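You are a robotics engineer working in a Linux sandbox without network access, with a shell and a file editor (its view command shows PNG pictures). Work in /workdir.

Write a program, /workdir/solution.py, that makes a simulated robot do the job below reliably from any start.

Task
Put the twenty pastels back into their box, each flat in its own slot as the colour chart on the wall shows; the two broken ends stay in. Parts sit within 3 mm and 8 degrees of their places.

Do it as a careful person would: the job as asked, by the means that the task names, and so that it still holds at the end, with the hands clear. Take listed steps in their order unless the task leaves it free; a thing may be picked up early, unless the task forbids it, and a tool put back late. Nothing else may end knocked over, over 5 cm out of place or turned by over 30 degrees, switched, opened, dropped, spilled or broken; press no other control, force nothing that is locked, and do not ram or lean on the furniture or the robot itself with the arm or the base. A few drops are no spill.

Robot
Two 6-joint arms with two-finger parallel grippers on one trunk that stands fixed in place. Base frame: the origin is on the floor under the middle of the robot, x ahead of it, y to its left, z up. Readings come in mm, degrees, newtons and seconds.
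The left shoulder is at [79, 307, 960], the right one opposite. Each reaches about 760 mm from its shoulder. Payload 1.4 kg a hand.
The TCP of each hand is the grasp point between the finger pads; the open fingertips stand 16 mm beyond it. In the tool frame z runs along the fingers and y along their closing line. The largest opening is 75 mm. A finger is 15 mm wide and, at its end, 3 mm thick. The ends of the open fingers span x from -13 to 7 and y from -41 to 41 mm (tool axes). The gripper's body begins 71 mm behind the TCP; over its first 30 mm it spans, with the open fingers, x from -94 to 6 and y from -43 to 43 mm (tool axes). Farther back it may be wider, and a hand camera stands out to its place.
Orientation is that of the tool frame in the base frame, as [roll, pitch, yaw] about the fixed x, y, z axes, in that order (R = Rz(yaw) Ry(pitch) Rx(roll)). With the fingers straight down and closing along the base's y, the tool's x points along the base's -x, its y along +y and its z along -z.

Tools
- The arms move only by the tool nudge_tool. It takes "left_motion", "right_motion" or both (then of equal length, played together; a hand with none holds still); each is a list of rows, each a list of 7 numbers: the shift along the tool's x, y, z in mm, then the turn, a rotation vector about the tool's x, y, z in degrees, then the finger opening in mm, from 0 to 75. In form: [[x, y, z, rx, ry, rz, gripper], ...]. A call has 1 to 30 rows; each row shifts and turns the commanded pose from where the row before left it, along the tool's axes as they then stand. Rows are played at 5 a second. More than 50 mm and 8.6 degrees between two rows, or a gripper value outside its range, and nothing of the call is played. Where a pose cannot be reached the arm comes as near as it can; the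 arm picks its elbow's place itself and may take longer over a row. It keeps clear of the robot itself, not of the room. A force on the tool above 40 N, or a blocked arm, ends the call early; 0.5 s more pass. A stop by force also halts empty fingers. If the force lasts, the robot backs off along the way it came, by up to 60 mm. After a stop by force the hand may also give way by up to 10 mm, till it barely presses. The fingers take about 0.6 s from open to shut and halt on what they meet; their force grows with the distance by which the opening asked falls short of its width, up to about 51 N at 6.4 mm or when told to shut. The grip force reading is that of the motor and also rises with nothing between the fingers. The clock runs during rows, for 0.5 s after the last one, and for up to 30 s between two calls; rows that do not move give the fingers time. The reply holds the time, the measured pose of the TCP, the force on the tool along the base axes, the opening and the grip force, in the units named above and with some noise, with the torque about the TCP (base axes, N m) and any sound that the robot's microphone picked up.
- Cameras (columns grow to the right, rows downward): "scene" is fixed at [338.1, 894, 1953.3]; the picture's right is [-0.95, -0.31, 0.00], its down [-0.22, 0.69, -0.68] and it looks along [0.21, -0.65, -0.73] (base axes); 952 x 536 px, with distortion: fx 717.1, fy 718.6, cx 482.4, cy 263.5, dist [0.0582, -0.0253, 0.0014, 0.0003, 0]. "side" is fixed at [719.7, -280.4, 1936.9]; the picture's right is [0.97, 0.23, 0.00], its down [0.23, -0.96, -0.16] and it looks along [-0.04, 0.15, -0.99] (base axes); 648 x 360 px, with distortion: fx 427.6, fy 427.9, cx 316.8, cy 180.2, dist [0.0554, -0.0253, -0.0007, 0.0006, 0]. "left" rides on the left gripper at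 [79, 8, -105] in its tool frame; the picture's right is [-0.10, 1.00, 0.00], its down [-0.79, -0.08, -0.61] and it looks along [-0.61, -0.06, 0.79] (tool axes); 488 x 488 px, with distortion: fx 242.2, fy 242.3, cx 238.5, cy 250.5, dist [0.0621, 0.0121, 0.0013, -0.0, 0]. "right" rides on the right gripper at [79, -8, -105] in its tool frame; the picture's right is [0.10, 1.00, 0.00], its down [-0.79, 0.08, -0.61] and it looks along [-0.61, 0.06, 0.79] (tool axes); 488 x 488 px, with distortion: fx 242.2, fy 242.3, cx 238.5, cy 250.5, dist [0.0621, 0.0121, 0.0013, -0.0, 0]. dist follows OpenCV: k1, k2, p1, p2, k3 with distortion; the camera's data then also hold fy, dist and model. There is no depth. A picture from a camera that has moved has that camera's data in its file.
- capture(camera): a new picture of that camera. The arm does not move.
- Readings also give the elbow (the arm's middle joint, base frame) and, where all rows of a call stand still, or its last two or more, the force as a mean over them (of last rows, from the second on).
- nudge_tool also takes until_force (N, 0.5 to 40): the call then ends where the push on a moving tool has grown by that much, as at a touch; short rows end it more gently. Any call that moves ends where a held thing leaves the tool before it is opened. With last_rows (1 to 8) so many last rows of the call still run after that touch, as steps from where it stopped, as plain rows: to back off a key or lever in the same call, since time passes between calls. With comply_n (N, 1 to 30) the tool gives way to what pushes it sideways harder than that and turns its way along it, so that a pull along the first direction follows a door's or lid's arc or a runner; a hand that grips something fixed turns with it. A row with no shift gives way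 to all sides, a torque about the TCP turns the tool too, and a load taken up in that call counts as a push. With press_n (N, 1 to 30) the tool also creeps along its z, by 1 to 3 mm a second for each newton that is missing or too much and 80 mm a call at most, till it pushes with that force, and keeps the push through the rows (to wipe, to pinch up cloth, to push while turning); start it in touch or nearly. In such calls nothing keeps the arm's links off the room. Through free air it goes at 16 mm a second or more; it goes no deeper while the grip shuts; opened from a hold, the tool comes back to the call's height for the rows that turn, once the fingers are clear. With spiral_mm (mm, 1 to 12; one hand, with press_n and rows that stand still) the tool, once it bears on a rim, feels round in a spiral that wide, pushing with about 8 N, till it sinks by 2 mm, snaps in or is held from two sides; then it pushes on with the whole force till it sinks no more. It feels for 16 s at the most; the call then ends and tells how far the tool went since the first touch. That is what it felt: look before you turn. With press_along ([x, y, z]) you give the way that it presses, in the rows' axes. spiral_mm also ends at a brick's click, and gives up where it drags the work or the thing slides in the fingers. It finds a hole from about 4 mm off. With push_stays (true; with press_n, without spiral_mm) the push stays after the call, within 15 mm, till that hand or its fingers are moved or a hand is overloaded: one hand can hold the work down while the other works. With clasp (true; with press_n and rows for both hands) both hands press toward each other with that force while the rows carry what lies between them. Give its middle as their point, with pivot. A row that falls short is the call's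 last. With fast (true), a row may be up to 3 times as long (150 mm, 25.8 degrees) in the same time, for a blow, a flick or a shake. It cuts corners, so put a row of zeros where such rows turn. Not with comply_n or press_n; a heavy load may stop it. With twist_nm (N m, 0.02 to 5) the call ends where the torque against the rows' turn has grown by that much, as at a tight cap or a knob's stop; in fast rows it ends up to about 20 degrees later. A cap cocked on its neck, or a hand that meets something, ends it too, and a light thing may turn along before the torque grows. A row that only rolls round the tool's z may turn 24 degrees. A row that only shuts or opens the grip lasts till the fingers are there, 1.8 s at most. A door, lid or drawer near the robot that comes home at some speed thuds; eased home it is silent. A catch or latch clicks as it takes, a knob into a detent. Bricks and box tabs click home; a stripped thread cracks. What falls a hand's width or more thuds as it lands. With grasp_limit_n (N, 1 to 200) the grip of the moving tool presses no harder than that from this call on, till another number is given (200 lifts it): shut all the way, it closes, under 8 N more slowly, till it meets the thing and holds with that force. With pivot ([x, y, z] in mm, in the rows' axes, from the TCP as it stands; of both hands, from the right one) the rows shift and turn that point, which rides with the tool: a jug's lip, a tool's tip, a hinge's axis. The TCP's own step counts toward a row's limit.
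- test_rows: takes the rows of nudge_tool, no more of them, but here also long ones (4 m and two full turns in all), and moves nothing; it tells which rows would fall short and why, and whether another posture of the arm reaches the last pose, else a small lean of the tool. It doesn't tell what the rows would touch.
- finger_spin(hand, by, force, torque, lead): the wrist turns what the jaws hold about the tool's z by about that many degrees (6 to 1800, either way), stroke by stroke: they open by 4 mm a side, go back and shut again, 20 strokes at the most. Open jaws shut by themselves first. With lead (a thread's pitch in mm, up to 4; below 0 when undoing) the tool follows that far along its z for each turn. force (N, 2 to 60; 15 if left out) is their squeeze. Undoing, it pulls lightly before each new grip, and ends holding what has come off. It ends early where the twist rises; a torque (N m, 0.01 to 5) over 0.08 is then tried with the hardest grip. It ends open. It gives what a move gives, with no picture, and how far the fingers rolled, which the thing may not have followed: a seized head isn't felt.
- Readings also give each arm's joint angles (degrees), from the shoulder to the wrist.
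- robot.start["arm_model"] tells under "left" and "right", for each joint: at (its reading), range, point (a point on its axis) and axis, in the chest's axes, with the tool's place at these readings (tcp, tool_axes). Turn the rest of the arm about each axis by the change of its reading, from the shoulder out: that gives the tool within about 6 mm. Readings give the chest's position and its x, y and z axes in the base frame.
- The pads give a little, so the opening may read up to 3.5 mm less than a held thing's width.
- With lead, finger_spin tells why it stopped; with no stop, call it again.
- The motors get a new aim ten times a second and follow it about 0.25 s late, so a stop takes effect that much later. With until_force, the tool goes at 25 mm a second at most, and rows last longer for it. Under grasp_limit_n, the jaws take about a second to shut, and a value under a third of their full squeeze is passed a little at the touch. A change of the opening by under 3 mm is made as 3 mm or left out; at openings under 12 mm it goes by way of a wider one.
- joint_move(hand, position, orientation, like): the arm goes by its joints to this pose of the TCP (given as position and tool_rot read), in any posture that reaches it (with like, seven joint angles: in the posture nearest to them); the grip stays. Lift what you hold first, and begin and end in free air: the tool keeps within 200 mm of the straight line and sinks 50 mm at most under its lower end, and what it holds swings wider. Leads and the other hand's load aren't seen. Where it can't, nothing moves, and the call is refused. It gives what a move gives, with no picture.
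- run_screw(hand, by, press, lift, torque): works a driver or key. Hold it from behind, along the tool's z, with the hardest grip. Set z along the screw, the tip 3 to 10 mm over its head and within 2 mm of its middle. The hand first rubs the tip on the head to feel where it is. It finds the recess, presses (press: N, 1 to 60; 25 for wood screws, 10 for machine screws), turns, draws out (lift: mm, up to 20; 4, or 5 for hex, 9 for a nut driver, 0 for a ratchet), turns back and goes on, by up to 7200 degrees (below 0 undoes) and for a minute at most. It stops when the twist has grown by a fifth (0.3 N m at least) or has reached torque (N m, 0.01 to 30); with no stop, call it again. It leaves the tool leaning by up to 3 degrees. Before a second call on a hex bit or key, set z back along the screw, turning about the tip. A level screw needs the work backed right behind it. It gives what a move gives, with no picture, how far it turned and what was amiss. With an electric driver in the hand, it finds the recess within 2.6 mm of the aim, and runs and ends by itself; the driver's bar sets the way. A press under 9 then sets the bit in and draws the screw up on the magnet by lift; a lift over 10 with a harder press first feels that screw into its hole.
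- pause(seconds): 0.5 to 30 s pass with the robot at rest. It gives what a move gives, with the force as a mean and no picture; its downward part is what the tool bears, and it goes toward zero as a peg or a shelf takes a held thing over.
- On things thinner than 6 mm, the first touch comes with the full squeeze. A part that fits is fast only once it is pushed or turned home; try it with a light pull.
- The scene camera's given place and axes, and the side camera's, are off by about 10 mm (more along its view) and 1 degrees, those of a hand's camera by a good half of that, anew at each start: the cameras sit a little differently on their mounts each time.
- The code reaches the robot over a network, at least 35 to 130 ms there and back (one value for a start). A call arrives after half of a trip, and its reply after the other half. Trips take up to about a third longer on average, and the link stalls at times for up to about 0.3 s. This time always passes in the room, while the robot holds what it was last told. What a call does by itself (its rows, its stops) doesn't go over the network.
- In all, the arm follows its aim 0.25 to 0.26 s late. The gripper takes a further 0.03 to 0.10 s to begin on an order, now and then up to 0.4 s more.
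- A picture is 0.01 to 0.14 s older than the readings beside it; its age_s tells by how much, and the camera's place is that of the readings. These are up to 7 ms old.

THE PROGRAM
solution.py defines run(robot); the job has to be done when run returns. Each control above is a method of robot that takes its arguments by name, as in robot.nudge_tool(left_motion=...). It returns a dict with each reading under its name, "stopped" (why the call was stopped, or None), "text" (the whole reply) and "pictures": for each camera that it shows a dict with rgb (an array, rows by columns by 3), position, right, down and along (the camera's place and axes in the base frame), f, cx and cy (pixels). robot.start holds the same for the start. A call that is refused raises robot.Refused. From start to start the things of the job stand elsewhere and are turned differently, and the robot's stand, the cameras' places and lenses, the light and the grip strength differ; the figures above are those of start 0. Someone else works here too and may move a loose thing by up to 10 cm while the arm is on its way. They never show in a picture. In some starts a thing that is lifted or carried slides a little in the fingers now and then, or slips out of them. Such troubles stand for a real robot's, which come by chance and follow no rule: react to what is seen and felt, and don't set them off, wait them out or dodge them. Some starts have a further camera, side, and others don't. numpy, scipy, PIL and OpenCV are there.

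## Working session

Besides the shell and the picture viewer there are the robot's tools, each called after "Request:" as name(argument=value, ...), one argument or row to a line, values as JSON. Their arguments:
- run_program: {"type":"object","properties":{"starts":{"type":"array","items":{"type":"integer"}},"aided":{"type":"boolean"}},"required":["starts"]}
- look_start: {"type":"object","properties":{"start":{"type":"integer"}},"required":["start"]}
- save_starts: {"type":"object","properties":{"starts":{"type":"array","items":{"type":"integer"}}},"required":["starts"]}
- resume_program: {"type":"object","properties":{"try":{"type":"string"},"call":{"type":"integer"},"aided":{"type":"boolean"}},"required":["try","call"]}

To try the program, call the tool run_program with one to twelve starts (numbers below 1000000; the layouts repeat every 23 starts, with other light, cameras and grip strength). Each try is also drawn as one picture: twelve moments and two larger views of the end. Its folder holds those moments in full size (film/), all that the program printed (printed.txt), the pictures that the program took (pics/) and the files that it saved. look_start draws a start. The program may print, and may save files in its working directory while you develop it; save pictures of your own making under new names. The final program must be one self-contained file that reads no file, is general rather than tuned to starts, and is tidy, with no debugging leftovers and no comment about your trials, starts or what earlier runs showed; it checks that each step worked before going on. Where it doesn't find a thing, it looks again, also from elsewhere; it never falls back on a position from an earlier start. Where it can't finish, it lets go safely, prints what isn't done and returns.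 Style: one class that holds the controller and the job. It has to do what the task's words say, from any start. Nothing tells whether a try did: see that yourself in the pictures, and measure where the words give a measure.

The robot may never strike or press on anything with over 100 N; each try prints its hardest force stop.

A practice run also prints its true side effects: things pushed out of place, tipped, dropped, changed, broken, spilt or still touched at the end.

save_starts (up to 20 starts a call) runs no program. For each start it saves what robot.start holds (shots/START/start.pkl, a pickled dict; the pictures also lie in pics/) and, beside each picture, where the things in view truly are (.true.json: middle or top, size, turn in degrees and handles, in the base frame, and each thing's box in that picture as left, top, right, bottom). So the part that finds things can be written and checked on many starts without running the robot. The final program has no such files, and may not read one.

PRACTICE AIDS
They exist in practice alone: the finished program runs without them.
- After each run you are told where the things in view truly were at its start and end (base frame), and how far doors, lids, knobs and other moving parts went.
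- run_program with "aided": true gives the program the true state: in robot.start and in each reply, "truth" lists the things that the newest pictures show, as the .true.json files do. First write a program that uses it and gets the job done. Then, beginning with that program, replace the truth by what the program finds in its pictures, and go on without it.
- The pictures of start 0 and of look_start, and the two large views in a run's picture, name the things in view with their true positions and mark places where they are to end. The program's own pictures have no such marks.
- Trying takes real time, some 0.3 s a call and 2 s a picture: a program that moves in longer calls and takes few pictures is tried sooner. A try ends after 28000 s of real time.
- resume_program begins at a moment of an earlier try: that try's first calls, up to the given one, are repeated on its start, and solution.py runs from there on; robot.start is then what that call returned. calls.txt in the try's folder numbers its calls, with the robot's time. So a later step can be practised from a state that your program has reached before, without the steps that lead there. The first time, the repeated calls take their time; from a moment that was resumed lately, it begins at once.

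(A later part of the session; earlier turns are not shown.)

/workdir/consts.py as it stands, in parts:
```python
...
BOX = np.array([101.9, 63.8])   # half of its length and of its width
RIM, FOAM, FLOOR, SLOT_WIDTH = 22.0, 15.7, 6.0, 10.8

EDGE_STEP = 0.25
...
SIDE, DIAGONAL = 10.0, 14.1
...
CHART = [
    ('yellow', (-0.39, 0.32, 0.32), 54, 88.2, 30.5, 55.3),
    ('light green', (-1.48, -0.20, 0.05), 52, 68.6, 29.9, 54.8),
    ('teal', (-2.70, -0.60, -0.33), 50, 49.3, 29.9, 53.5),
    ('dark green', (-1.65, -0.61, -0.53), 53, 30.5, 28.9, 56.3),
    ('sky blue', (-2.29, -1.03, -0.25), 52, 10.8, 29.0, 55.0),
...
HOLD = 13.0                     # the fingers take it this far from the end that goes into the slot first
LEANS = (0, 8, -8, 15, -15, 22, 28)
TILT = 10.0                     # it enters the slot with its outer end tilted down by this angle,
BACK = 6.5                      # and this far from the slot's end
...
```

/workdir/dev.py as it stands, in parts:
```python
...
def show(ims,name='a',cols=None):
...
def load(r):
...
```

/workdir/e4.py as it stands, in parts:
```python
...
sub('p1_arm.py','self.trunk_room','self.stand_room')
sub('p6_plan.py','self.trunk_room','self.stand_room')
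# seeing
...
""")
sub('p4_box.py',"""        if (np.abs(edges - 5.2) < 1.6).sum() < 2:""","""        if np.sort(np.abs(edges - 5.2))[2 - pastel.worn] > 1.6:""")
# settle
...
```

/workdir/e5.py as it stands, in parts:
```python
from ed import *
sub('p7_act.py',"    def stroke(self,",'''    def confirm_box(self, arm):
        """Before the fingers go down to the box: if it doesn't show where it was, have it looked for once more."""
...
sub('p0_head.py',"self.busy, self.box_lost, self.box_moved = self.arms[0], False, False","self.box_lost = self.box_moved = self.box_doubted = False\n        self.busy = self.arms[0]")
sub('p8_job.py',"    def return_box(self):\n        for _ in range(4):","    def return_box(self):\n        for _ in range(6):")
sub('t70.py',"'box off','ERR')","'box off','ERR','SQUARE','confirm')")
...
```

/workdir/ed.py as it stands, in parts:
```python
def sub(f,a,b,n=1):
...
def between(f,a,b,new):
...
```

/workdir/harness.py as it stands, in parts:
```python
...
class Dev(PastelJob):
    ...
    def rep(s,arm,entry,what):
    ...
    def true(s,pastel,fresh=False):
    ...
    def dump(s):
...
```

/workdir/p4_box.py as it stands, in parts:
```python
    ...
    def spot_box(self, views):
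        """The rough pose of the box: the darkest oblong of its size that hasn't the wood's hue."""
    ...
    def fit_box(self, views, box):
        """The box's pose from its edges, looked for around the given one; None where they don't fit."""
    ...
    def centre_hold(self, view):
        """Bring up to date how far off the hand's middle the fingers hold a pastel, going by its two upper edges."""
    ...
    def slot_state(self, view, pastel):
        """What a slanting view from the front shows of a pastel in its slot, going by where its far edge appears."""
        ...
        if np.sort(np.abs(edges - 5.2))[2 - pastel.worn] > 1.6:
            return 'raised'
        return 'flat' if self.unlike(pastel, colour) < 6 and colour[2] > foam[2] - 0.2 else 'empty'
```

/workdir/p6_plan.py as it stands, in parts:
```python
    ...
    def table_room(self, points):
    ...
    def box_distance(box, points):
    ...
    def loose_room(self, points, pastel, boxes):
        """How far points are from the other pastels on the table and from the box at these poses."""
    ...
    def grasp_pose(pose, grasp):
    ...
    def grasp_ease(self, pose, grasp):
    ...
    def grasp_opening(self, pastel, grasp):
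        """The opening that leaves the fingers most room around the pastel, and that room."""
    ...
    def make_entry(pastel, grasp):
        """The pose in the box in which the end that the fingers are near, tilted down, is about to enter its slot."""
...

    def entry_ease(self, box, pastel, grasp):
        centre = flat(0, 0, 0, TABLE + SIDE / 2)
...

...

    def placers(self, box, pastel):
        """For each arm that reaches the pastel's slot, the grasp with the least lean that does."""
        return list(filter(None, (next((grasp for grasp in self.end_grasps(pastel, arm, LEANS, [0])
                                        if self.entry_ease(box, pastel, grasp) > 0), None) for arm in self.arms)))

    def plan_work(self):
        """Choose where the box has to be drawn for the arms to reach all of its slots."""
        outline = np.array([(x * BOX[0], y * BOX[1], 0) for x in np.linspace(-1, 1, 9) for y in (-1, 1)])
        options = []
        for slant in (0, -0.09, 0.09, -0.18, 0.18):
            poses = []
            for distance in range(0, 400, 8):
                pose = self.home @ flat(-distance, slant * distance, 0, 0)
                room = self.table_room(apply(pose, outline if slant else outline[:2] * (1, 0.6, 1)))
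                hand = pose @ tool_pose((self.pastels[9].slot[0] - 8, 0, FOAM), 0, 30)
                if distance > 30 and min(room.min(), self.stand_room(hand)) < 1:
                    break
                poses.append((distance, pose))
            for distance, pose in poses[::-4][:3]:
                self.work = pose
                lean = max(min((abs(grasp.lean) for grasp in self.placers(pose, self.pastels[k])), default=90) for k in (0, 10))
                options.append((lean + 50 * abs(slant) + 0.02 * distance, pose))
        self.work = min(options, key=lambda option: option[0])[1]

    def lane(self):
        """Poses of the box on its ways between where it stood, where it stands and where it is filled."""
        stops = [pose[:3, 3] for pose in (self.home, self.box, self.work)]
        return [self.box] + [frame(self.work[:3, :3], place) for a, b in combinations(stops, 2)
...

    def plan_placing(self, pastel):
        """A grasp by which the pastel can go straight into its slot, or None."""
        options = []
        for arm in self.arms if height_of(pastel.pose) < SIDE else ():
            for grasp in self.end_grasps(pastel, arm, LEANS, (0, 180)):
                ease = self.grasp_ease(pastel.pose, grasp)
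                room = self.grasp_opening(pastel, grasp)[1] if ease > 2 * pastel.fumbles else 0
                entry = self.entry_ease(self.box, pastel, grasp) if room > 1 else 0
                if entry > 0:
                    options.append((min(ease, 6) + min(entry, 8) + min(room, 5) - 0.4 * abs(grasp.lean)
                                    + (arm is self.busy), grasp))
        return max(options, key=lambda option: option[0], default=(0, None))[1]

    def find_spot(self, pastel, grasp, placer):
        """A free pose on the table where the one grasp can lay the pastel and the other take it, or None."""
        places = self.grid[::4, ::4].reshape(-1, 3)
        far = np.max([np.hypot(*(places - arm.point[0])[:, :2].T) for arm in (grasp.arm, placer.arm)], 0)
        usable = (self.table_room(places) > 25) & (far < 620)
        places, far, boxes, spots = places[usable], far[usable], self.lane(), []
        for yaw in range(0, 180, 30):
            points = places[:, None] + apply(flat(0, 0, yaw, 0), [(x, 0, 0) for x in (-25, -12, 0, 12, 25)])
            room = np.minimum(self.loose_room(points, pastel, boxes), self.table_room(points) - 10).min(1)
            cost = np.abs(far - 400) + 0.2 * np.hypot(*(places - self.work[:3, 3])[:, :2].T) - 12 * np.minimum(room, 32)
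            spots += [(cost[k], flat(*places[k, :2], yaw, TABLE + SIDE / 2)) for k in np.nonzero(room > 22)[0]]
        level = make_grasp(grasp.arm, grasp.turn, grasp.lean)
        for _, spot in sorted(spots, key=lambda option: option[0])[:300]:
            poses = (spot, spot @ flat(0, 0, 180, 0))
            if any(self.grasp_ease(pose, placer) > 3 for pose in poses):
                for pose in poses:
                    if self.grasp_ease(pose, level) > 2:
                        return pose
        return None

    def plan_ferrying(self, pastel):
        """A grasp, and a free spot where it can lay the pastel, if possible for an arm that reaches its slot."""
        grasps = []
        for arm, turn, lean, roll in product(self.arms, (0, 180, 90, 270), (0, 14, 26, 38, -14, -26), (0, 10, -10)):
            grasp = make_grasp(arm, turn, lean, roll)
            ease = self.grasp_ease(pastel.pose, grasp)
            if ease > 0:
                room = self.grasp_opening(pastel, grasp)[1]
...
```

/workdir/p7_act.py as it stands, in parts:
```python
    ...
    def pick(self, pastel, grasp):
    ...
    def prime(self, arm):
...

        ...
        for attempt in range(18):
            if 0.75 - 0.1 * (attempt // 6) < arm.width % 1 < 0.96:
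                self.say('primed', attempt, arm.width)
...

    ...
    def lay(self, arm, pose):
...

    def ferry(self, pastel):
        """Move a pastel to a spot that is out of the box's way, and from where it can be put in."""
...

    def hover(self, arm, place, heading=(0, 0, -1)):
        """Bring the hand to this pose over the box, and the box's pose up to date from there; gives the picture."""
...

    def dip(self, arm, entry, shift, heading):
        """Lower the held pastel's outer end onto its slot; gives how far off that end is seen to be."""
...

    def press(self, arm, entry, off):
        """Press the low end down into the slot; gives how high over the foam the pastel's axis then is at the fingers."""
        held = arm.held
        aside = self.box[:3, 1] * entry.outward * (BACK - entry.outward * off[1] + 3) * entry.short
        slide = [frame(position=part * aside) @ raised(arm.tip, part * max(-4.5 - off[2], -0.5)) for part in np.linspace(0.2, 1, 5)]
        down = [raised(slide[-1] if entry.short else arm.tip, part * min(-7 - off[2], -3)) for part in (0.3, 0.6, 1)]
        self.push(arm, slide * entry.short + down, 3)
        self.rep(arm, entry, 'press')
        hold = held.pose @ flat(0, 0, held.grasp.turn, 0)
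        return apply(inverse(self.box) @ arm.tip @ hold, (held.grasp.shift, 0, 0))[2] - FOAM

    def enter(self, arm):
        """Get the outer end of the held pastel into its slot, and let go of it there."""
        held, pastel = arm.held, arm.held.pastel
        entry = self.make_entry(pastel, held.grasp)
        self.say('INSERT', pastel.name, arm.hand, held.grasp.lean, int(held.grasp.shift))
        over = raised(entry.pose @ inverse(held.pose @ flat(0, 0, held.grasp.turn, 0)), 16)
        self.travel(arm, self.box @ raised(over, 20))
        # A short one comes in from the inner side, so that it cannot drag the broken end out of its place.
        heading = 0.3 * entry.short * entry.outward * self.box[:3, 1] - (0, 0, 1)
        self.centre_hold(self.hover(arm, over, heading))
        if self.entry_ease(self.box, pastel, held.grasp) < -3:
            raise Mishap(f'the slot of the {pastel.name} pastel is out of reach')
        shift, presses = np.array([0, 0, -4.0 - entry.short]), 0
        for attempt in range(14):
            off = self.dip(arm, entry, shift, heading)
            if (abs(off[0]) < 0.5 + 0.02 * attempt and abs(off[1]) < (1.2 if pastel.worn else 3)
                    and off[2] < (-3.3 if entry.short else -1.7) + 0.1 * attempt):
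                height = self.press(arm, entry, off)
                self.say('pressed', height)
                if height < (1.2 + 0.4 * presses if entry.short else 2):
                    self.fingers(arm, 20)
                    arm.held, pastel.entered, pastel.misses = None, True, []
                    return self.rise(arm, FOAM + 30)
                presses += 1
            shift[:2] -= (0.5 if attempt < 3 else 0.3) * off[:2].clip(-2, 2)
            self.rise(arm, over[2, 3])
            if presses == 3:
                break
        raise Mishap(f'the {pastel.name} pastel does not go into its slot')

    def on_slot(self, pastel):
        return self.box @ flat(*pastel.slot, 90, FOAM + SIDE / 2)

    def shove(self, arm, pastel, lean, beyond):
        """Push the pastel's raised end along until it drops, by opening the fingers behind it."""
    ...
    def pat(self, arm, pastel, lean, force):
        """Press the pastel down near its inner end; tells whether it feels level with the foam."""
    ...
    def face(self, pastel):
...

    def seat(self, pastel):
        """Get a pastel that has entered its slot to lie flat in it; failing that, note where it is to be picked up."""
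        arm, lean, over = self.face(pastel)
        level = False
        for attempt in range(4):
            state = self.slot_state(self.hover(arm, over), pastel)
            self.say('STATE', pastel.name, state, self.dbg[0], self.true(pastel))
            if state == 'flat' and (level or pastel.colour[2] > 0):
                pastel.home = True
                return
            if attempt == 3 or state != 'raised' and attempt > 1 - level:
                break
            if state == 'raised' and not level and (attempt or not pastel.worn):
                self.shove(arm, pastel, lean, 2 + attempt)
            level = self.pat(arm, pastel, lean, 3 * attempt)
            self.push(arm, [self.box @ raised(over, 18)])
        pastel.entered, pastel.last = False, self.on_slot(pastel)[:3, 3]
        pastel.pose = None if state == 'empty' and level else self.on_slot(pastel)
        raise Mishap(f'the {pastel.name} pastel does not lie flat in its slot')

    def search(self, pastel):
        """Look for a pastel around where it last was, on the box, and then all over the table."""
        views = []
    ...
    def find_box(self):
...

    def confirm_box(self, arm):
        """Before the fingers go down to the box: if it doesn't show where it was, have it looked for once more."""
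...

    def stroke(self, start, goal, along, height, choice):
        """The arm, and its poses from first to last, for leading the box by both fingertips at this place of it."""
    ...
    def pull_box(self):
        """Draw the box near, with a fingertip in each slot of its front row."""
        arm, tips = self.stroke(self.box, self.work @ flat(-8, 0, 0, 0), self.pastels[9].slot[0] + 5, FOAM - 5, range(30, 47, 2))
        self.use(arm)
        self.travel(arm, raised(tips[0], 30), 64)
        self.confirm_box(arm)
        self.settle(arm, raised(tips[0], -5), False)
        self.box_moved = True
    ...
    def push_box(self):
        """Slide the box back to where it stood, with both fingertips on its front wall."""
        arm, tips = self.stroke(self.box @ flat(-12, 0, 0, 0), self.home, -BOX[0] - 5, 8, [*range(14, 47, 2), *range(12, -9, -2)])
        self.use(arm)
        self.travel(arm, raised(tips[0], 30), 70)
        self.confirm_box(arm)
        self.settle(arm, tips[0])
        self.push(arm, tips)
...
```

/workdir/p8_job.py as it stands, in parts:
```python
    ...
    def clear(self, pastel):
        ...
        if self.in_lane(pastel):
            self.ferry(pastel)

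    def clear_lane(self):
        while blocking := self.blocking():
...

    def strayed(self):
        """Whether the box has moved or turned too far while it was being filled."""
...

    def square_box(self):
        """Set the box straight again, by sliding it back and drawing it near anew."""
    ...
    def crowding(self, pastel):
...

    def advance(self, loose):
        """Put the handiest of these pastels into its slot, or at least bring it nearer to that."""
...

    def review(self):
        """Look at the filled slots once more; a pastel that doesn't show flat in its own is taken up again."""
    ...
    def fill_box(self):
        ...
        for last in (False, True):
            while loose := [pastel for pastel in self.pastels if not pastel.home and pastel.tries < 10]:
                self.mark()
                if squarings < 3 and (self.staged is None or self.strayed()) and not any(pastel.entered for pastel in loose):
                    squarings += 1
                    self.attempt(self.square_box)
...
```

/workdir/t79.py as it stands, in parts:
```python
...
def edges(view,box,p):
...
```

```bash
cd /workdir; cat p3_pastel.py; cat ed.py; cat t70.py; cat t116.sh; cat t127.py
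```

```text
    # ------------------------------------------------------------------ seeing the pastels

    @staticmethod
    def log_tones(view):
        """Per pixel: log(red / green), log(green / blue) and log brightness."""
        level = np.log(cv2.GaussianBlur(view.rgb.astype(np.float32), (0, 0), 0.7) + 6)
        return np.dstack([level[..., 0] - level[..., 1], level[..., 1] - level[..., 2], level.mean(2)])

    def wood_tone(self, view):
        tones = self.log_tones(view)
        wood = (view.clear > 0) & (np.abs(tones[..., :2] - view.arm.wood) < (0.2, 0.35)).all(2)
        return np.median(tones[wood], 0) if wood.sum() > 2000 else np.r_[view.arm.wood, 4.6]

    def tones(self, view):
        """The picture's tones, relative to the wood's in this camera."""
        if view.tones is None:
            view.tones = np.float32(self.log_tones(view) - np.r_[view.arm.wood, self.wood_tone(view)[2]])
        return view.tones

    @staticmethod
    def corners(length, worn=False):
        """The corners of a pastel; a worn one tapers toward its +x."""
        squares = [(x, y, z) for x in (-length / 2, length / 2 - 16 * worn) for y in (-5, 5) for z in (-5, 5)]
        rings = [(length / 2 - x, radius * np.cos(angle), radius * np.sin(angle))
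                 for x, radius in ((8, 4.9), (3, 3.7), (0, 1.3)) for angle in np.arange(8) * np.pi / 4]
        return np.array(squares + rings * worn)

    def blobs(self, view, pastels, plane, half):
        """For each of these pastels, the rough poses of the patches of its hue and size on a square of that plane."""
        tones, clear, grid = self.plan_view(view, self.tones(view), plane, (half, half), 1)
        way = grid - view.pose[:3, 3]
        clear &= np.hypot(way[..., 0], way[..., 1]) < -1.7 * way[..., 2]
        for pastel in pastels:
            off = np.linalg.norm((tones[..., :2] - pastel.colour[:2]) @ HUE_SCALE, axis=2)
            alike = (clear & (off < 0.45 * np.linalg.norm(pastel.colour[:2] @ HUE_SCALE))
                     & (np.abs(tones[..., 2] - pastel.colour[2] + 0.25) < 0.85))
            _, parts, sizes, _ = cv2.connectedComponentsWithStats(
                cv2.morphologyEx(np.uint8(alike), cv2.MORPH_OPEN, np.ones((4, 4))))
            for label in np.nonzero((sizes[:, 4] > 5 * pastel.length) & (sizes[:, 4] < 32 * pastel.length))[0]:
                part = parts == label
                points = grid[part][:, :2]
                spread, axes = np.linalg.eigh(np.cov(points.T))
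                width, length = np.sqrt(12 * spread)
                if width < 28 and -14 < length - pastel.length < 20 and self.unlike(pastel, np.median(tones[part], 0)) < 6:
                    yield pastel, flat(*points.mean(0), np.degrees(np.arctan2(axes[1, 1], axes[0, 1])), plane[2, 3])

    @staticmethod
    def unlike(pastel, colour, length=None):
        """How far a colour and a length are from this pastel's, counted in their usual scatter."""
        off = (colour - pastel.colour) / ((0.03, 0.04, 0.25) + (0.08, 0.08, 0) * np.abs(pastel.colour))
        return np.linalg.norm(np.r_[off, 0 if length is None else (length - pastel.length) / 2.5])

    def top_colour(self, view, pose, length):
        points = [(x, y, SIDE / 2) for x in np.linspace(-1, 1, 15) * (length / 2 - 7) for y in (-1.5, 0, 1.5)]
        column, row = np.clip(np.round(self.pixels(view, apply(pose, points))), 0, len(view.clear) - 1).astype(int).T
        seen = view.clear[row, column] > 0
        return np.median(self.tones(view)[row[seen], column[seen]], 0) if seen.sum() > 10 else None

    def outline_depth(self, view, pose, shape, where):
        """How many pixels these image points lie within the outline of a shape at this pose."""
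        corners = self.pixels(view, apply(pose, shape))
        hull = corners[cv2.convexHull(corners.astype(np.float32), returnPoints=False)[:, 0]]
        sides = np.roll(hull, -1, 0) - hull
        normals = sides[:, ::-1] * (-1, 1) / (np.linalg.norm(sides, axis=1)[:, None] + 1e-9)
        return (where @ normals.T - (hull * normals).sum(1)).min(1)

    def fit_pastel(self, view, pose, length, colour, spread, length_spread, worn=False):
        """Fit a pastel's outline to the pixels of its hue; spread says how freely its pose may change, axis by axis."""
        spread = np.r_[spread, length_spread]
        free = spread > 0
        change = np.zeros(7)
        for reach in (10, 5):
            start, shape = pose @ twist(change[:6]), self.corners(length + change[6], worn)
            corners = self.pixels(view, apply(start, shape))
            low, high = np.clip([corners.min(0) - reach, corners.max(0) + reach], 0, len(view.clear)).astype(int)
            where = np.stack(np.meshgrid(np.arange(low[0], high[0]), np.arange(low[1], high[1])), -1).reshape(-1, 2)
            where = where[view.clear[where[:, 1], where[:, 0]] > 0]
            depth = self.outline_depth(view, start, shape, where)
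            where, depth = where[depth > -reach], depth[depth > -reach]
            if (depth > 0).sum() < 60 or (depth < -2).sum() < 60:
                return None
            hue = self.tones(view)[where[:, 1], where[:, 0], :2] @ HUE_SCALE
            ground = np.median(hue[depth < -2], 0)
            step = colour[:2] @ HUE_SCALE - ground
            share = (hue - ground) @ step / (step @ step + 1e-6)
            stray = np.abs((hue - ground) @ (step[1], -step[0])) / (step @ step + 1e-6)
            share = np.clip(2.2 * share - 0.45, 0, 1) * (stray < 0.6)

            def misfit(x):
                change[free] = x
                inside = self.outline_depth(view, pose @ twist(change[:6]), self.corners(length + change[6], worn), where)
                return 0.5 + 0.5 * np.tanh(inside / (0.2 * reach)) - share, x / spread[free]

            error = misfit(fit(misfit, change[free], 1.0, 4, 0.02))[0]
        if height_of(pose) < SIDE and np.linalg.norm(ground) > 2.6:
            return None
        area = (depth > 0).sum()
        return Record(pose=pose @ twist(change[:6]), length=length + change[6], misfit=(error ** 2).sum() / area,
                      shown=area / cv2.contourArea(cv2.convexHull(np.float32(corners))))

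    def sightings(self, view, pastels, ground):
        """Where things like these pastels lie in this view, on the table or, higher up, on the box."""
        found = []
        for pastel, pose in self.blobs(view, pastels, flat(*view.pose[:2, 3], 0, TABLE + ground + SIDE / 2), 300):
            colour = self.top_colour(view, pose, pastel.length)
            on_box = self.box is not None and self.box_distance(self.box, pose[:3, 3]) < 0
            if colour is None or on_box != (ground > 0) or any(apart(seen.pose, pose) < 8 for seen in found):
                continue
            seen = self.fit_pastel(view, pose, pastel.length, colour, (5, 5, 0, 0, 0, 8), 10)
            if seen and seen.misfit < (0.4 if on_box else 0.2):
                seen.colour = self.top_colour(view, seen.pose, seen.length)
                way = view.pose[:3, 3] - seen.pose[:3, 3]
                seen.weight = (way[2] / np.linalg.norm(way)) ** 4 * seen.shown ** 2
                if seen.colour is not None and seen.shown > 0.8:
                    found.append(seen)
        return found

    def identify(self, views):
        """Find the pastels on the table in the views and note their poses; one that isn't seen keeps the pose it has."""
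        pastels = [pastel for pastel in self.pastels if not pastel.entered]
        groups = []
        for seen in sorted((s for view in views for s in self.sightings(view, pastels, 0)), key=lambda s: -s.weight):
            group = next((g for g in groups if apart(g[0].pose, seen.pose) < 11), None)
            if group:
                group.append(seen)
            else:
                groups.append([seen])
        costs = np.outer([5 if pastel.pose is None else 2.5 for pastel in pastels], np.ones(len(groups) + len(pastels)))
        for k, group in enumerate(groups):
            colour, length = np.median([s.colour for s in group[:5]], 0), np.median([s.length for s in group[:5]])
            unlike = np.array([self.unlike(pastel, colour, length) - 1.5 * self.lies_at(pastel, group[0].pose)
                               for pastel in self.pastels])
            costs[:, k] = [3 * unlike[pastel.index] - 2 * unlike.min() + 1 / len(group)
                           + sum(apart(miss, group[0].pose) < 12 for miss in pastel.misses) for pastel in pastels]
        for i, k in zip(*linear_sum_assignment(costs)):
            if k < len(groups) and (pastels[i].pose is None or apart(pastels[i].pose, groups[k][0].pose) > 15):
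                pastels[i].pose = groups[k][0].pose

    def lies_at(self, pastel, pose):
        known = self.box @ flat(*pastel.slot, 90, 0) if pastel.home else pastel.pose
        return known is not None and apart(known, pose) < 9 and abs(known[:2, 0] @ pose[:2, 0]) > 0.97

    def without_box(self, view):
        """The view with the box masked out, for a pastel that lies against it."""
        corners = apply(self.box, np.array(list(product((-1, 1), (-1, 1), (0, 1)))) * (*(BOX + 4), RIM))
        clear = cv2.fillConvexPoly(view.clear.copy(), cv2.convexHull(np.int32(self.pixels(view, corners))), 0)
        return Record(**{**vars(view), 'clear': clear})

    def find_near(self, view, pastel):
        """The pastel's pose as seen from close by around where it was; None if it isn't there."""
        poses = [pose for _, pose in self.blobs(view, [pastel], flat(*pastel.pose[:2, 3], 0, pastel.pose[2, 3]), 70)]
        poses.sort(key=lambda pose: apart(pose, pastel.pose))
        for pose in poses + [pastel.pose @ flat(0, aside, 0, 0) for aside in (0, 7, -7)]:
            colour = self.top_colour(view, pose, pastel.length)
            seen = colour is not None and self.fit_pastel(view, pose, pastel.length, colour, (5, 5, 0, 0, 0, 8), 3)
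            if not seen or seen.misfit > 0.15 + 0.05 * min(pastel.fumbles, 4):
                continue
            others = [other for other in self.pastels if other is not pastel]
            rival = min(self.unlike(other, colour, seen.length) for other in others)
            if (self.unlike(pastel, colour, seen.length) > np.clip(rival - 1, 4, 7)
                    or any(self.lies_at(other, seen.pose) for other in others)):
                continue
            if pastel.worn:
                fits = [self.fit_pastel(view, seen.pose @ flat(0, 0, yaw, 0) @ flat(2, 0, 0, 0), pastel.size - 1, colour,
                                        (5, 5, 0, 0, 0, 8), 0.3, True) for yaw in (0, 180)]
                seen = min(filter(None, fits), key=lambda found: found.misfit, default=seen)
            return seen.pose @ flat(0, 0, 180 * (seen.pose[:2, 0] @ pastel.pose[:2, 0] < 0), 0)
        return None

def sub(f,a,b,n=1):
    s=open(f).read(); assert s.count(a)>=1,(f,a); s=s.replace(a,b) if n==0 else s.replace(a,b,n); open(f,'w').write(s)
def between(f,a,b,new):
    s=open(f).read(); i=s.index(a); k=s.index(b,i) if b else len(s); open(f,'w').write(s[:i]+new+s[k:])
import re,sys,glob
for d in sorted(glob.glob('runs/%s*'%sys.argv[1])):
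    if not glob.glob(d+'/printed.txt'): continue
    L=open(d+'/printed.txt').read().split('\n'); print('==',d)
    cur=''; g=''; rows=[]; n=0
    for l in L:
        m=re.match(r'\[(\d+) \d+s\] +(.*)',l)
        if not m:
            if l.strip('. '): rows.append((1,cur)); cur=''; rows.append((1,l[:170]))
            continue
        n,t=m.groups()
        T=re.search(r'T z=(-?\d+) tilt=(\S+)',t); T=f'{int(T[1])-760}/{float(T[2]):.0f}' if T else '?'
        if t.startswith('grip'): a=t.split(); g+=f' g{float(a[3]):.0f}' if float(a[1])<9 else f' G{float(a[1]):.1f}:{a[2]}/{float(a[3]):.0f}'
        elif t.startswith('INSERT'):
            rows.append((0,cur)); a=t.split(); cur=f'{n:>4} {" ".join(a[1:-3])[:9]:9} {a[-3][0]}{a[-2]:>3}{"+" if int(a[-1])>0 else "-"}{g} '; g=''
        elif t.startswith('dip') :
            o=re.search(r'off \[(.*?)\]',t)[1].split(); last=f'({float(o[0]):.1f},{float(o[1]):.1f},{float(o[2]):.1f}) {T}'; cur+='.'
        elif t.startswith('press '): pt=T
        elif t.startswith('pressed'): cur+=last+f' P{float(t.split()[1]):.1f} {pt}'
        elif t.startswith('shove from'): cur+=' S'
        elif t.startswith('STATE'):
            a=re.search(r'(flat|raised|hidden|empty) ',t); cur+=f' |{a[1][0].upper()} {T}'
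        elif t.startswith('PAT'):
            h=re.search(r'(\d+\.\d+) \d',t)[1]; cur+=f' pat{float(h):.1f}'
        elif t.startswith(('MISHAP','HEARD','box from','pushed','box off','ERR','SQUARE','confirm')): rows.append((1,cur)); cur=''; rows.append((1,f'{n:>4} {g} {t[:120]}')); g=''
        elif t.startswith('REVIEW'):
            bad=re.findall(r"'([a-z ]+)': '(raised|hidden|empty)'",t); rows.append((0,cur)); cur=''; rows.append((2,f'{n:>4} REVIEW {t[7:t.index("{")]} {bad}'))
        elif t.startswith('FERRY'): g=''
    rows.append((0,cur))
    for k,(f,r) in enumerate(rows):
        good=re.fullmatch(r'[^|G]*(\|[RF][^|]* pat\S+ )?\|F (11/0|\?)',r) and r.count('P')==1 or f==2 and '[]' in r
        if r and (len(sys.argv)<3 or not good): print(r)
    txt='\n'.join(L); F=[float(x) for x in re.findall(r'grip [78]\.\d+ \S+ (\S+)',txt)]
    print('calls',n,'inserts',txt.count('INSERT'),'ferries',txt.count('FERRY'),'dips',txt.count(' dip off'),'primes',sum(map(int,re.findall(r'primed (\d+)',txt))),'grips',len(F),'mild',sum(f>24 for f in F),'max',max(F,default=0))
awk -v a=$2 -v b=$3 '{n=substr($1,2)+0} n>=a&&n<=b' runs/$1*/printed.txt | grep -v "read off\|primed" | sed 's/ [0-9]*s\]/]/; s/ drift.*//; s/mid [0-9.]* //; s/  */ /g' | cut -c1-120
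from dev import *
j,V,L=load('043_start134'); del V
print(j.arms[0].limits.T, j.arms[0].links)
centre=flat(0,0,0,TABLE+5)
for box in(flat(466,-38,0),flat(466,0,0),flat(437,42,0),flat(466,-160,0),flat(420,0,0)):
  print('box',box[:2,3])
  for k in(0,10,12):
    p=j.pastels[k]; s=f'  {p.name:7}'
    for arm in j.arms:
      s+=f' |{arm.hand[0]}'
      for lean in(0,15,28,-15,-28):
        best=[]
        for g in j.end_grasps(p,arm,[lean],[0]):
            tip=box@j.make_entry(p,g).pose@inverse(centre)@j.grasp_pose(centre,g); e=j.entry_ease(box,p,g); q=j.nearest_joints(arm,tip)
            if e>0: best.append((q[2],e,g.shift>0))
        s+=' %d:'%lean+('%.0f/%.0f%s'%(*max(best)[:2],'+' if max(best)[2] else '-') if best else '-')
    print(s)
```

```bash
cd /workdir; mkdir -p bak43; cp p[0-9]_*.py consts.py bak43/; cat > t130.py <<'E'
import re,glob,numpy as np,collections
from dev import CHART
sl={c[0]:c for c in CHART}
R=[]
for d in sorted(glob.glob('runs/0[34]*/printed.txt')):
    if d[5:8]<'033': continue
    for l in open(d):
        m=re.search(r'STATE ([a-z ]+) (flat|raised|empty|hidden) \[(.*?)\] T z=(\d+) tilt=(\S+)',l)
        if m and m[2]=='raised':
            e=np.array(m[3].split(),float)[::int(np.sign(sl[m[1]][4]))]; z=int(m[4])-760; t=float(m[5])
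            k='seated' if z<=12 else 'ramp' if 13<=z<=17 and 3<t<25 or 75<t<87 and z<17 else 'foam' if z>=19 else 'rolled'
            R.append((k,sl[m[1]][1][2]>-0.3,e,m[1],z,t))
def rule(e):
    i,m,o=e
    return 'askew' if o>9.5 or o>6.8 and abs(m-o)<0.9 else 'ramp'
print(collections.Counter((k,b,rule(e)) for k,b,e,*_ in R))
for k,b,e,n,z,t in R:
    if (k=='ramp')!=(rule(e)=='ramp'): print(k,n,e,z,t)
E
python3 t130.py | cut -c1-600
cat > t131.py <<'E'
from dev import *
ims=[]
for r in sorted(glob.glob('runs/04[0-3]_*/dev.pkl')+glob.glob('runs/03[5-9]_*/dev.pkl')):
    n=int(r.split('start')[1].split('/')[0])
    if os.path.exists(f'v/st{n%23}.pkl'): continue
    D=pickle.load(open(r,'rb'))
    if not D['marks']: continue
    k=min(D['marks']); pickle.dump(D['marks'][k],open(f'v/st{n%23}.pkl','wb')); print(n,k,end='; ')
E
python3 t131.py; ls v/st*.pkl | wc -l
```

```text
Counter({('ramp', True, 'ramp'): 76, ('ramp', False, 'ramp'): 70, ('rolled', True, 'askew'): 18, ('rolled', False, 'askew'): 7, ('foam', True, 'ramp'): 5, ('foam', False, 'askew'): 5, ('rolled', True, 'ramp'): 4, ('foam', True, 'askew'): 2, ('seated', False, 'ramp'): 1})
foam yellow [ 10.60   2.90   4.50] 20 0.0
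foam yellow [  2.50   2.50   2.50] 20 0.0
rolled yellow [  9.20   2.60   5.30] 16 90.0
rolled yellow [ 11.00   6.80   2.50] 16 90.0
foam magenta [  2.60   2.50   2.50] 20 0.0
foam yellow [  3.70   2.60   2.50] 20 28.0
rolled yellow [ 10.20   2.50   2.50] 17 42.0
seated black [  2.90   7.80   3.50] 11 0.0
foam yellow [  2.50   2.50   2.50] 20 0.0
rolled yellow [ 11.00   9.80   7.60] 16 90.0
124 210; 129 184; 130 197; 131 167; 132 177; 133 200; 134 237; 135 212; 136 219; 9
```

```bash
cd /workdir; cat > t132.py <<'E'
from dev import *
def st(f):
    j=PastelJob.__new__(PastelJob); j.__dict__.update(pickle.loads(pickle.load(open(f,'rb')))); return j
if __name__=='__main__':
  ims=[]
  for f in sorted(glob.glob('v/st*.pkl')):
    j=st(f); im=np.dstack([np.uint8(j.room>0)*200]*3)
    for b,c in((j.home,(255,0,0)),(j.work,(0,0,255))):
        P=(apply(b,np.array([(1,1,0),(1,-1,0),(-1,-1,0),(-1,1,0)])*(*BOX,0))[:,:2]-j.grid[0,0,:2])/4
        cv2.polylines(im,[np.int32(P[:,::-1])],True,c,1)
    ims.append(im[::-1,::-1])
  show(ims,cols=3)
E
python3 t132.py
```

```text
(no output)
```

View /workdir/v/a.png

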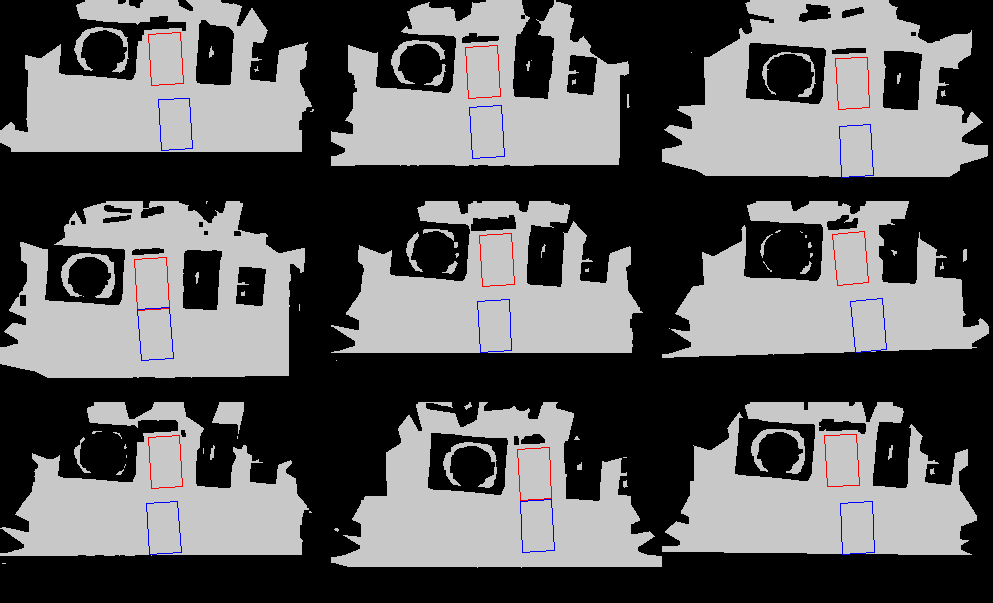

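```bash
cd /workdir; cat > e1.py <<'E'
from ed import *
sub('consts.py',"LEANS = (0, 8, -8, 15, -15, 22, 28)","LEANS = (0, 8, -8, 15, -15, 22, -22, 28)")
sub('consts.py',"RIM, FOAM, FLOOR, SLOT_WIDTH = 22.0, 15.7, 6.0, 10.8\n","RIM, FOAM, SLOT_WIDTH = 22.0, 15.7, 10.8\nOVERHANG = 22.0                 # how far it may stand out over the table's edge while it is filled\nFRONT_ROW = -80.0               # it is drawn near by the slots before this line, so they are filled last\n")
between('p6_plan.py',"    def entry_ease(self","    @staticmethod\n    def slot_pose",'''    def entry_merit(self, box, pastel, grasp):
        """How well a grasp suits the pastel's slot, a bent arm being the steadier; below zero the slot is out of reach."""
        centre = flat(0, 0, 0, TABLE + SIDE / 2)
        tip = (box @ self.make_entry(pastel, grasp).pose @ inverse(centre)
               @ self.grasp_pose(centre, make_grasp(grasp.arm, 0, grasp.lean, 0, grasp.shift)))
        ease = min(self.ease(grasp.arm, raised(tip, rise)) for rise in (16, -10))
        return ease if ease <= 0 else min(ease, 5) + 0.5 * min(self.nearest_joints(grasp.arm, tip)[2], 68) - 0.12 * abs(grasp.lean)

''')
between('p6_plan.py',"    def placers(self","    def lane(self",'''    def placers(self, box, pastel):
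        """The grasps that suit the pastel's slot about as well as any, the best first, each with its merit."""
        shift = pastel.size / 2 - HOLD - 3 * pastel.worn
        grasps = [make_grasp(arm, 0, lean, 0, side * shift) for arm, lean, side in product(self.arms, LEANS, (1, -1))]
        options = sorted(((self.entry_merit(box, pastel, grasp), grasp) for grasp in grasps), key=lambda option: -option[0])
        least = min(options[0][0] - 3, 32) - 2 * max(pastel.tries - 2, 0)
        return [(merit, grasp) for merit, grasp in options if merit > max(least, 0)]

    def best_merit(self, box, pastel):
        return max((merit for merit, _ in self.placers(box, pastel)), default=0)

    def plan_work(self):
        """Choose where the box has to be drawn for the arms to reach all of its slots."""
        outline = np.array([(x, y * BOX[1], 0) for x in np.linspace(OVERHANG - BOX[0], BOX[0], 9) for y in (-1, 1)])
        options = []
        for slant in (0, -0.09, 0.09, -0.18, 0.18):
            for distance in range(0, 400, 4):
                pose = self.home @ flat(-distance, slant * distance, 0, 0)
                room = self.table_room(apply(pose, outline if slant else outline[:2] * (1, 0.6, 1)))
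                hand = pose @ tool_pose((self.pastels[9].slot[0] - 8, 0, FOAM), 0, 30)
                if distance > 30 and min(room.min(), self.stand_room(hand)) < 1:
                    break
                work = pose
            options.append((min(self.best_merit(work, self.pastels[k]) for k in (0, 10)) - 12 * abs(slant), work))
        self.work = max(options, key=lambda option: option[0])[1]

''')
between('p6_plan.py',"    def plan_placing(self",None,'''    def plan_placing(self, pastel):
        """A grasp by which the pastel can go straight into its slot, or None."""
        options = []
        for (merit, placer), turn in product(self.placers(self.box, pastel) if height_of(pastel.pose) < SIDE else (), (0, 180)):
            grasp = make_grasp(placer.arm, turn, placer.lean, 0, placer.shift)
            ease = self.grasp_ease(pastel.pose, grasp)
            room = self.grasp_opening(pastel, grasp)[1] if ease > 2 * pastel.fumbles else 0
            if room > 1:
                options.append((merit + min(ease, 6) + min(room, 5) - 0.2 * abs(grasp.lean) + (grasp.arm is self.busy), grasp))
        return max(options, key=lambda option: option[0], default=(0, None))[1]

    def free_spots(self, pastel):
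        """Poses on the table where the pastel would lie well clear of everything, the handiest first."""
        places = self.grid[::4, ::4].reshape(-1, 3)
        places, boxes, spots = places[(self.table_room(places) > 25) & (places[:, 0] < 700)], self.lane(), []
        for yaw in range(0, 180, 30):
            points = places[:, None] + apply(flat(0, 0, yaw, 0), [(x, 0, 0) for x in (-25, -12, 0, 12, 25)])
            room = np.minimum(self.loose_room(points, pastel, boxes), self.table_room(points) - 10).min(1)
            cost = 0.2 * np.hypot(*(places - self.work[:3, 3])[:, :2].T) - 12 * np.minimum(room, 32)
            spots += [(cost[k], *places[k, :2], yaw) for k in np.nonzero(room > 22)[0]]
        return np.array(spots).reshape(-1, 4)

    def find_spot(self, spots, grasp, takers):
        """Among these spots, a pose in which the one grasp can lay a pastel and one of the others take it; or None."""
        far = [np.hypot(*(spots[:, 1:3] - each.arm.point[0, :2]).T) for each in (grasp, takers[0])]
        reach = [545 + 200 * np.sin(np.radians(max(abs(each.lean) for each in group))) for group in ([grasp], takers)]
        cost = spots[:, 0] + np.abs(np.max(far, 0) - 400) + 1e4 * ((far[0] > reach[0]) | (far[1] > reach[1]))
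        level = make_grasp(grasp.arm, grasp.turn, grasp.lean)
        for _, x, y, yaw in spots[np.argsort(cost)[:min((cost < 5e3).sum(), 200)]]:
            poses = [flat(x, y, yaw + half, TABLE + SIDE / 2) for half in (0, 180)]
            spot = next((pose for pose in poses if self.grasp_ease(pose, level) > 2), None)
            if spot is not None and any(self.grasp_ease(pose, taker) > 3 for taker, pose in product(takers, poses)):
                return spot
        return None

    def plan_ferrying(self, pastel, anywhere):
        """A grasp, and a free spot where it can lay the pastel for a grasp that suits its slot, or else anywhere; or None."""
        grasps = []
        for arm, turn, lean, roll in product(self.arms, (0, 180, 90, 270), (0, 14, 26, 38, -14, -26), (0, 10, -10)):
            grasp = make_grasp(arm, turn, lean, roll)
            ease = self.grasp_ease(pastel.pose, grasp)
            if ease > 0:
                room = self.grasp_opening(pastel, grasp)[1]
                grasps.append((abs(lean) + 1.5 * abs(roll) + 20 * bool(turn % 180) - 8 * min(room, 5)
                               - (2 + 3 * pastel.fumbles) * min(ease, 6), grasp))
        grasps = sorted(grasps, key=lambda option: option[0])[:6]
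        placers, options = self.placers(self.work if self.staged is None else self.box, pastel), []
        for arm, (cost, grasp) in product(self.arms, grasps):
            own = [option for option in placers if option[1].arm is arm][:5]
            if own:
                options.append((cost - 2 * own[0][0] + 6 * (arm is not grasp.arm), grasp, [placer for _, placer in own]))
            if anywhere and arm is grasp.arm:
                options.append((cost + 100, grasp, [make_grasp(arm)]))
        spots = self.free_spots(pastel)
        for _, grasp, takers in sorted(options, key=lambda option: option[0]):
            spot = self.find_spot(spots, grasp, takers)
            if spot is not None:
                return grasp, spot
        return None
''')
between('p7_act.py',"    def ferry(self","    def hover(self",'''    def ferry(self, pastel, plan):
        """Move a pastel to a spot that is out of the box's way, and from where it can be put in."""
        if plan is None:
            raise Mishap(f'there is no way to fetch the {pastel.name} pastel')
        grasp, spot = plan
        self.say('FERRY', pastel.name, grasp.arm.hand, grasp.turn, grasp.lean, grasp.roll, pastel.pose[:3, 3], spot[:2, 3])
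        self.pick(pastel, grasp)
        grasp.arm.held.origin = spot
        self.lay(grasp.arm, spot)

''')
sub('p7_act.py',"if 0.75 - 0.1 * (attempt // 6) < arm.width % 1 < 0.96:","if 0.65 - 0.1 * (attempt // 9) < arm.width % 1 < 0.96:")
between('p7_act.py',"    def press(self","    def on_slot(self",'''    def press(self, arm, entry, off):
        """Press the low end down into the slot; gives how high over the foam the pastel's axis then is at the fingers."""
        held, across, along = arm.held, self.box[:3, 0], entry.outward * self.box[:3, 1]
        dipped, depth, way = max(-4.5 - off[2], -0.5), min(-7 - off[2], -3), BACK - entry.outward * off[1] + 8
        if entry.short:
            steps = [(0.7 * part * way, part * dipped, 0) for part in np.linspace(0.2, 1, 5)]
            steps += [((0.7 + 0.3 * part) * way, dipped + part * depth, 6 * part) for part in (0.3, 0.6, 1)]
        else:
            steps = [(0, part * depth, 0) for part in (0.3, 0.6, 1)]
        self.push(arm, [frame(turn(entry.outward * np.radians(level) * across) @ arm.tip[:3, :3],
                              arm.tip[:3, 3] + slide * along + (0, 0, rise)) for slide, rise, level in steps], 3)
        self.rep(arm, entry, 'press')
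        hold = held.pose @ flat(0, 0, held.grasp.turn, 0)
        return apply(inverse(self.box) @ arm.tip @ hold, (held.grasp.shift, 0, 0))[2] - FOAM

    def enter(self, arm):
        """Get the outer end of the held pastel into its slot, and let go of it there."""
        held, pastel = arm.held, arm.held.pastel
        entry = self.make_entry(pastel, held.grasp)
        self.say('INSERT', pastel.name, arm.hand, held.grasp.lean, int(held.grasp.shift))
        over = raised(entry.pose @ inverse(held.pose @ flat(0, 0, held.grasp.turn, 0)), 16)
        self.travel(arm, self.box @ raised(over, 20))
        # A short one comes in from the inner side, so that it cannot drag the broken end out of its place.
        heading = 0.3 * entry.short * entry.outward * self.box[:3, 1] - (0, 0, 1)
        self.centre_hold(self.hover(arm, over, heading))
        self.say('merit', self.entry_merit(self.box, pastel, held.grasp), arm.q[2])
        if self.entry_merit(self.box, pastel, held.grasp) < -3:
            raise Mishap(f'the slot of the {pastel.name} pastel is out of reach')
        shift, limits = np.array([0, 0, -4.0 - 0.5 * entry.short]), [1.2, 1.6, 2] if entry.short else [-2.2, -1, 2]
        for attempt in range(16):
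            off = self.dip(arm, entry, shift, heading)
            aimed = (abs(off[0]) < (0.5 if len(limits) == 3 else 0.3) + 0.02 * attempt and abs(off[1]) < (1.2 if pastel.worn else 3)
                     and off[2] < (-3.0 if entry.short else -1.7) + 0.1 * attempt)
            if aimed:
                height = self.press(arm, entry, off)
                self.say('pressed', height)
                if height < limits.pop(0):
                    self.fingers(arm, 20)
                    arm.held, pastel.entered, pastel.misses = None, True, []
                    return self.rise(arm, FOAM + 30)
            shift[:2] -= (0.5 if attempt < 3 else 0.3) * off[:2].clip(-2, 2)
            self.rise(arm, over[2, 3])
            if not limits:
                break
            if aimed:
                self.centre_hold(self.hover(arm, over, heading))
        raise Mishap(f'the {pastel.name} pastel does not go into its slot')

''')
between('p7_act.py',"    def seat(self","    def search(self",'''    def seat(self, pastel):
        """Get a pastel that has entered its slot to lie flat in it; failing that, note where it is to be picked up."""
        arm, lean, over = self.face(pastel)
        level, states, dark = False, [], pastel.colour[2] < -0.3
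        for attempt in range(4):
            states.append(self.slot_state(self.hover(arm, over), pastel))
            self.say('STATE', pastel.name, states[-1], self.dbg[0], self.true(pastel))
            if states[-1] == 'flat' and (level or pastel.colour[2] > 0):
                pastel.home = True
                return
            if attempt == 3 or states.count('askew') > 1 or states[-1] != 'slanting' and attempt > 1 - level:
                break
            if states[-1] == 'slanting' and not level and (attempt or not pastel.worn):
                self.shove(arm, pastel, lean, 2 + attempt)
            if dark or states[-1] != 'askew':
                level = self.pat(arm, pastel, lean, 3 * attempt)
            self.push(arm, [self.box @ raised(over, 18)])
        pastel.entered, pastel.last = False, self.on_slot(pastel)[:3, 3]
        pastel.pose = None if states[-1] == 'empty' and level else self.on_slot(pastel)
        raise Mishap(f'the {pastel.name} pastel does not lie flat in its slot')

''')
sub('p4_box.py',"""            return 'raised'
""","""            _, middle, outer = edges[::int(np.sign(pastel.slot[1]))]
            return 'slanting' if 4.8 < outer < 9.5 and (outer < 6.8 or abs(middle - outer) > 0.9) else 'askew'
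""")
between('p7_act.py',"    def confirm_box(self","    def stroke(self",'''    def begin_stroke(self, plan, opening):
        """Bring the fingers over where the planned stroke begins, as the box shows from there; gives that stroke."""
        view = None
        for attempt in range(4):
            arm, tips = plan()
            if view and view.arm is arm and apart(arm.tip, tips[0]) < 15 + 10 * attempt:
                return arm, tips
            self.use(arm)
            self.travel(arm, raised(tips[0], 30), opening)
            view = self.look(arm)
            box = self.fit_box([view], self.box)
            box = self.fit_box([view], self.spot_box([view])) if box is None else box
            self.say('confirm', self.share, None if box is None else apply(inverse(self.box), box[:3, 3]))
            self.box_doubted = box is None and not self.box_doubted
            if self.box_doubted:
                break
            self.box = self.box if box is None else flattened(box)
        raise Mishap('the box is not where it was')

''')
sub('p7_act.py','''        arm, tips = self.stroke(self.box, self.work @ flat(-8, 0, 0, 0), self.pastels[9].slot[0] + 5, FOAM - 5, range(30, 47, 2))
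        self.use(arm)
        self.travel(arm, raised(tips[0], 30), 64)
        self.confirm_box(arm)
''','''        arm, tips = self.begin_stroke(lambda: self.stroke(self.box, self.work @ flat(-8, 0, 0, 0), self.pastels[9].slot[0] + 5,
                                                          FOAM - 5, range(30, 47, 2)), 64)
''')
sub('p7_act.py','''        arm, tips = self.stroke(self.box @ flat(-12, 0, 0, 0), self.home, -BOX[0] - 5, 8, [*range(14, 47, 2), *range(12, -9, -2)])
        self.use(arm)
        self.travel(arm, raised(tips[0], 30), 70)
        self.confirm_box(arm)
''','''        arm, tips = self.begin_stroke(lambda: self.stroke(self.box @ flat(-12, 0, 0, 0), self.home, -BOX[0] - 5, 8,
                                                          [*range(14, 47, 2), *range(12, -9, -2)]), 70)
''')
sub('p8_job.py',"            self.ferry(pastel)\n\n    def clear_lane","            self.ferry(pastel, self.plan_ferrying(pastel, True))\n\n    def clear_lane")
between('p8_job.py',"    def strayed(self","    def square_box(self",'''    def strayed(self, loose):
        """Whether the box has moved or turned too far while it was being filled."""
        if self.staged is None:
            return True
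        change = inverse(self.staged) @ self.box
        return (apart(self.staged, self.box) > 45 or abs(yaw_of(change)) > 10 or change[0, 3] < -20
                or not self.placers(self.box, max(loose, key=lambda pastel: pastel.slot[0])))

''')
between('p8_job.py',"    def advance(self","    def review(self",'''    def urgency(self, pastel):
        """Unfinished business comes first; then the far slots, and those that draw the box back to its place."""
        if pastel.entered or pastel.pose is not None and height_of(pastel.pose) > SIDE:
            return 999
        drift = apply(inverse(self.work), self.box[:3, 3])[1]
        return (0.1 * pastel.slot[0] + 12 * (pastel.pose is None) - 99 * (pastel.slot[0] < FRONT_ROW) - 5 * pastel.tries
                - self.crowding(pastel) - 0.15 * drift * np.sign(pastel.slot[1]))

    def advance(self, loose):
        """Put the most urgent of these pastels that can be got at into its slot, or at least bring it nearer to that."""
        loose.sort(key=self.urgency, reverse=True)
        if self.box_lost:
            loose[0].tries += 1
            return self.find_box()
        for pastel in loose:
            grasp = plan = None
            if pastel.pose is not None:
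                grasp = self.plan_placing(pastel)
                plan = None if grasp else self.plan_ferrying(pastel, height_of(pastel.pose) > SIDE)
            if grasp or plan or pastel.pose is None:
                break
            self.say('SKIP', pastel.name)
        else:
            pastel = loose[0]
        pastel.tries += 1
        if grasp:
            self.pick(pastel, grasp)
            self.enter(grasp.arm)
        if pastel.entered:
            self.seat(pastel)
        elif pastel.pose is None:
            self.search(pastel)
        else:
            self.ferry(pastel, plan or self.plan_ferrying(pastel, pastel.tries % 4 == 0))

''')
sub('p8_job.py',"""                if squarings < 3 and (self.staged is None or self.strayed()) and not any(pastel.entered for pastel in loose):
""","""                busy = any(pastel.entered and not pastel.home or pastel.home and pastel.slot[0] < FRONT_ROW for pastel in self.pastels)
                if squarings < 3 and not busy and self.strayed(loose):
""")
sub('p8_job.py',"pastel.tries < 10]","pastel.tries < 12]")
sub('t70.py',"a=re.search(r'(flat|raised|hidden|empty) ',t); cur+=f' |{a[1][0].upper()} {T}'","a=re.search(r'(flat|raised|hidden|empty|slanting|askew) ',t); cur+=f' |{a[1][0].upper().replace(\"S\",\"R\")} {T}'")
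sub('t70.py',"(raised|hidden|empty)'\",t)","(raised|slanting|askew|hidden|empty)'\",t)")
sub('t70.py',"        elif t.startswith('press '): pt=T","        elif t.startswith('merit'): cur+='q%.0f '%float(t.split()[2])\n        elif t.startswith('press '): pt=T")
sub('t70.py',"'SQUARE','confirm'","'SQUARE','confirm','SKIP'")
E
python3 e1.py; grep -n "FLOOR\|entry_ease\|end_grasps\|confirm_box" p*.py consts.py
cat > t133.py <<'E'
from t132 import *
class J(PastelJob):
    def say(s,*a): pass
for f in sorted(glob.glob('v/st*.pkl')):
    j=st(f); j.__class__=J; old=j.work; t=time.time(); j.plan_work(); t1=time.time()-t
    j.box=j.staged=j.work
    for p in j.pastels: p.tries=0
    s=''; t=time.time(); nd=nf=nx=0
    for p in j.pastels:
        if p.pose is None or j.box_distance(j.box,p.pose[:3,3])<30: continue
        g=j.plan_placing(p)
        if g: nd+=1
        elif j.plan_ferrying(p,False): nf+=1
        else: nx+=1; s+=' '+p.name
    print(f[4:-4],old[:2,3],j.work[:2,3],'%.1fs'%t1,[(round(j.placers(j.work,j.pastels[k])[0][0]),len(j.placers(j.work,j.pastels[k]))) for k in(0,10,1,11,9)],nd,nf,nx,s,'%.0fs'%(time.time()-t))
E
python3 t133.py
```

```text
14 [466.53 -38.09] [437.22 -15.97] 0.7s [(36, 5), (33, 3), (36, 7), (37, 6), (39, 13)] 13 6 1  dark orange 6s
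15 [436.91  41.62] [438.18  20.06] 0.7s [(38, 7), (36, 3), (38, 8), (38, 6), (39, 12)] 17 3 0  4s
16 [358.87 -113.32] [434.76 -109.25] 0.7s [(31, 2), (36, 8), (36, 3), (39, 11), (39, 12)] 18 2 0  4s
17 [432.11  41.61] [437.32  24.29] 0.7s [(37, 5), (34, 2), (36, 7), (37, 5), (39, 11)] 16 3 0  4s
18 [463.20   9.72] [436.61 -15.61] 0.7s [(36, 2), (36, 3), (36, 3), (38, 7), (39, 13)] 14 6 0  5s
19 [466.49 -163.16] [444.62 -142.27] 0.7s [(35, 3), (39, 11), (37, 6), (39, 15), (39, 15)] 18 2 0  4s
20 [459.25   9.80] [436.73 -15.37] 0.7s [(36, 2), (37, 6), (36, 3), (38, 8), (39, 13)] 17 3 0  4s
21 [468.81 -161.82] [436.85 -163.60] 0.7s [(37, 6), (39, 15), (39, 9), (39, 16), (39, 15)] 20 0 0  3s
9 [460.12 -116.92] [439.60 -16.94] 0.7s [(34, 4), (36, 4), (36, 5), (38, 7), (39, 13)] 13 4 0  4s
```

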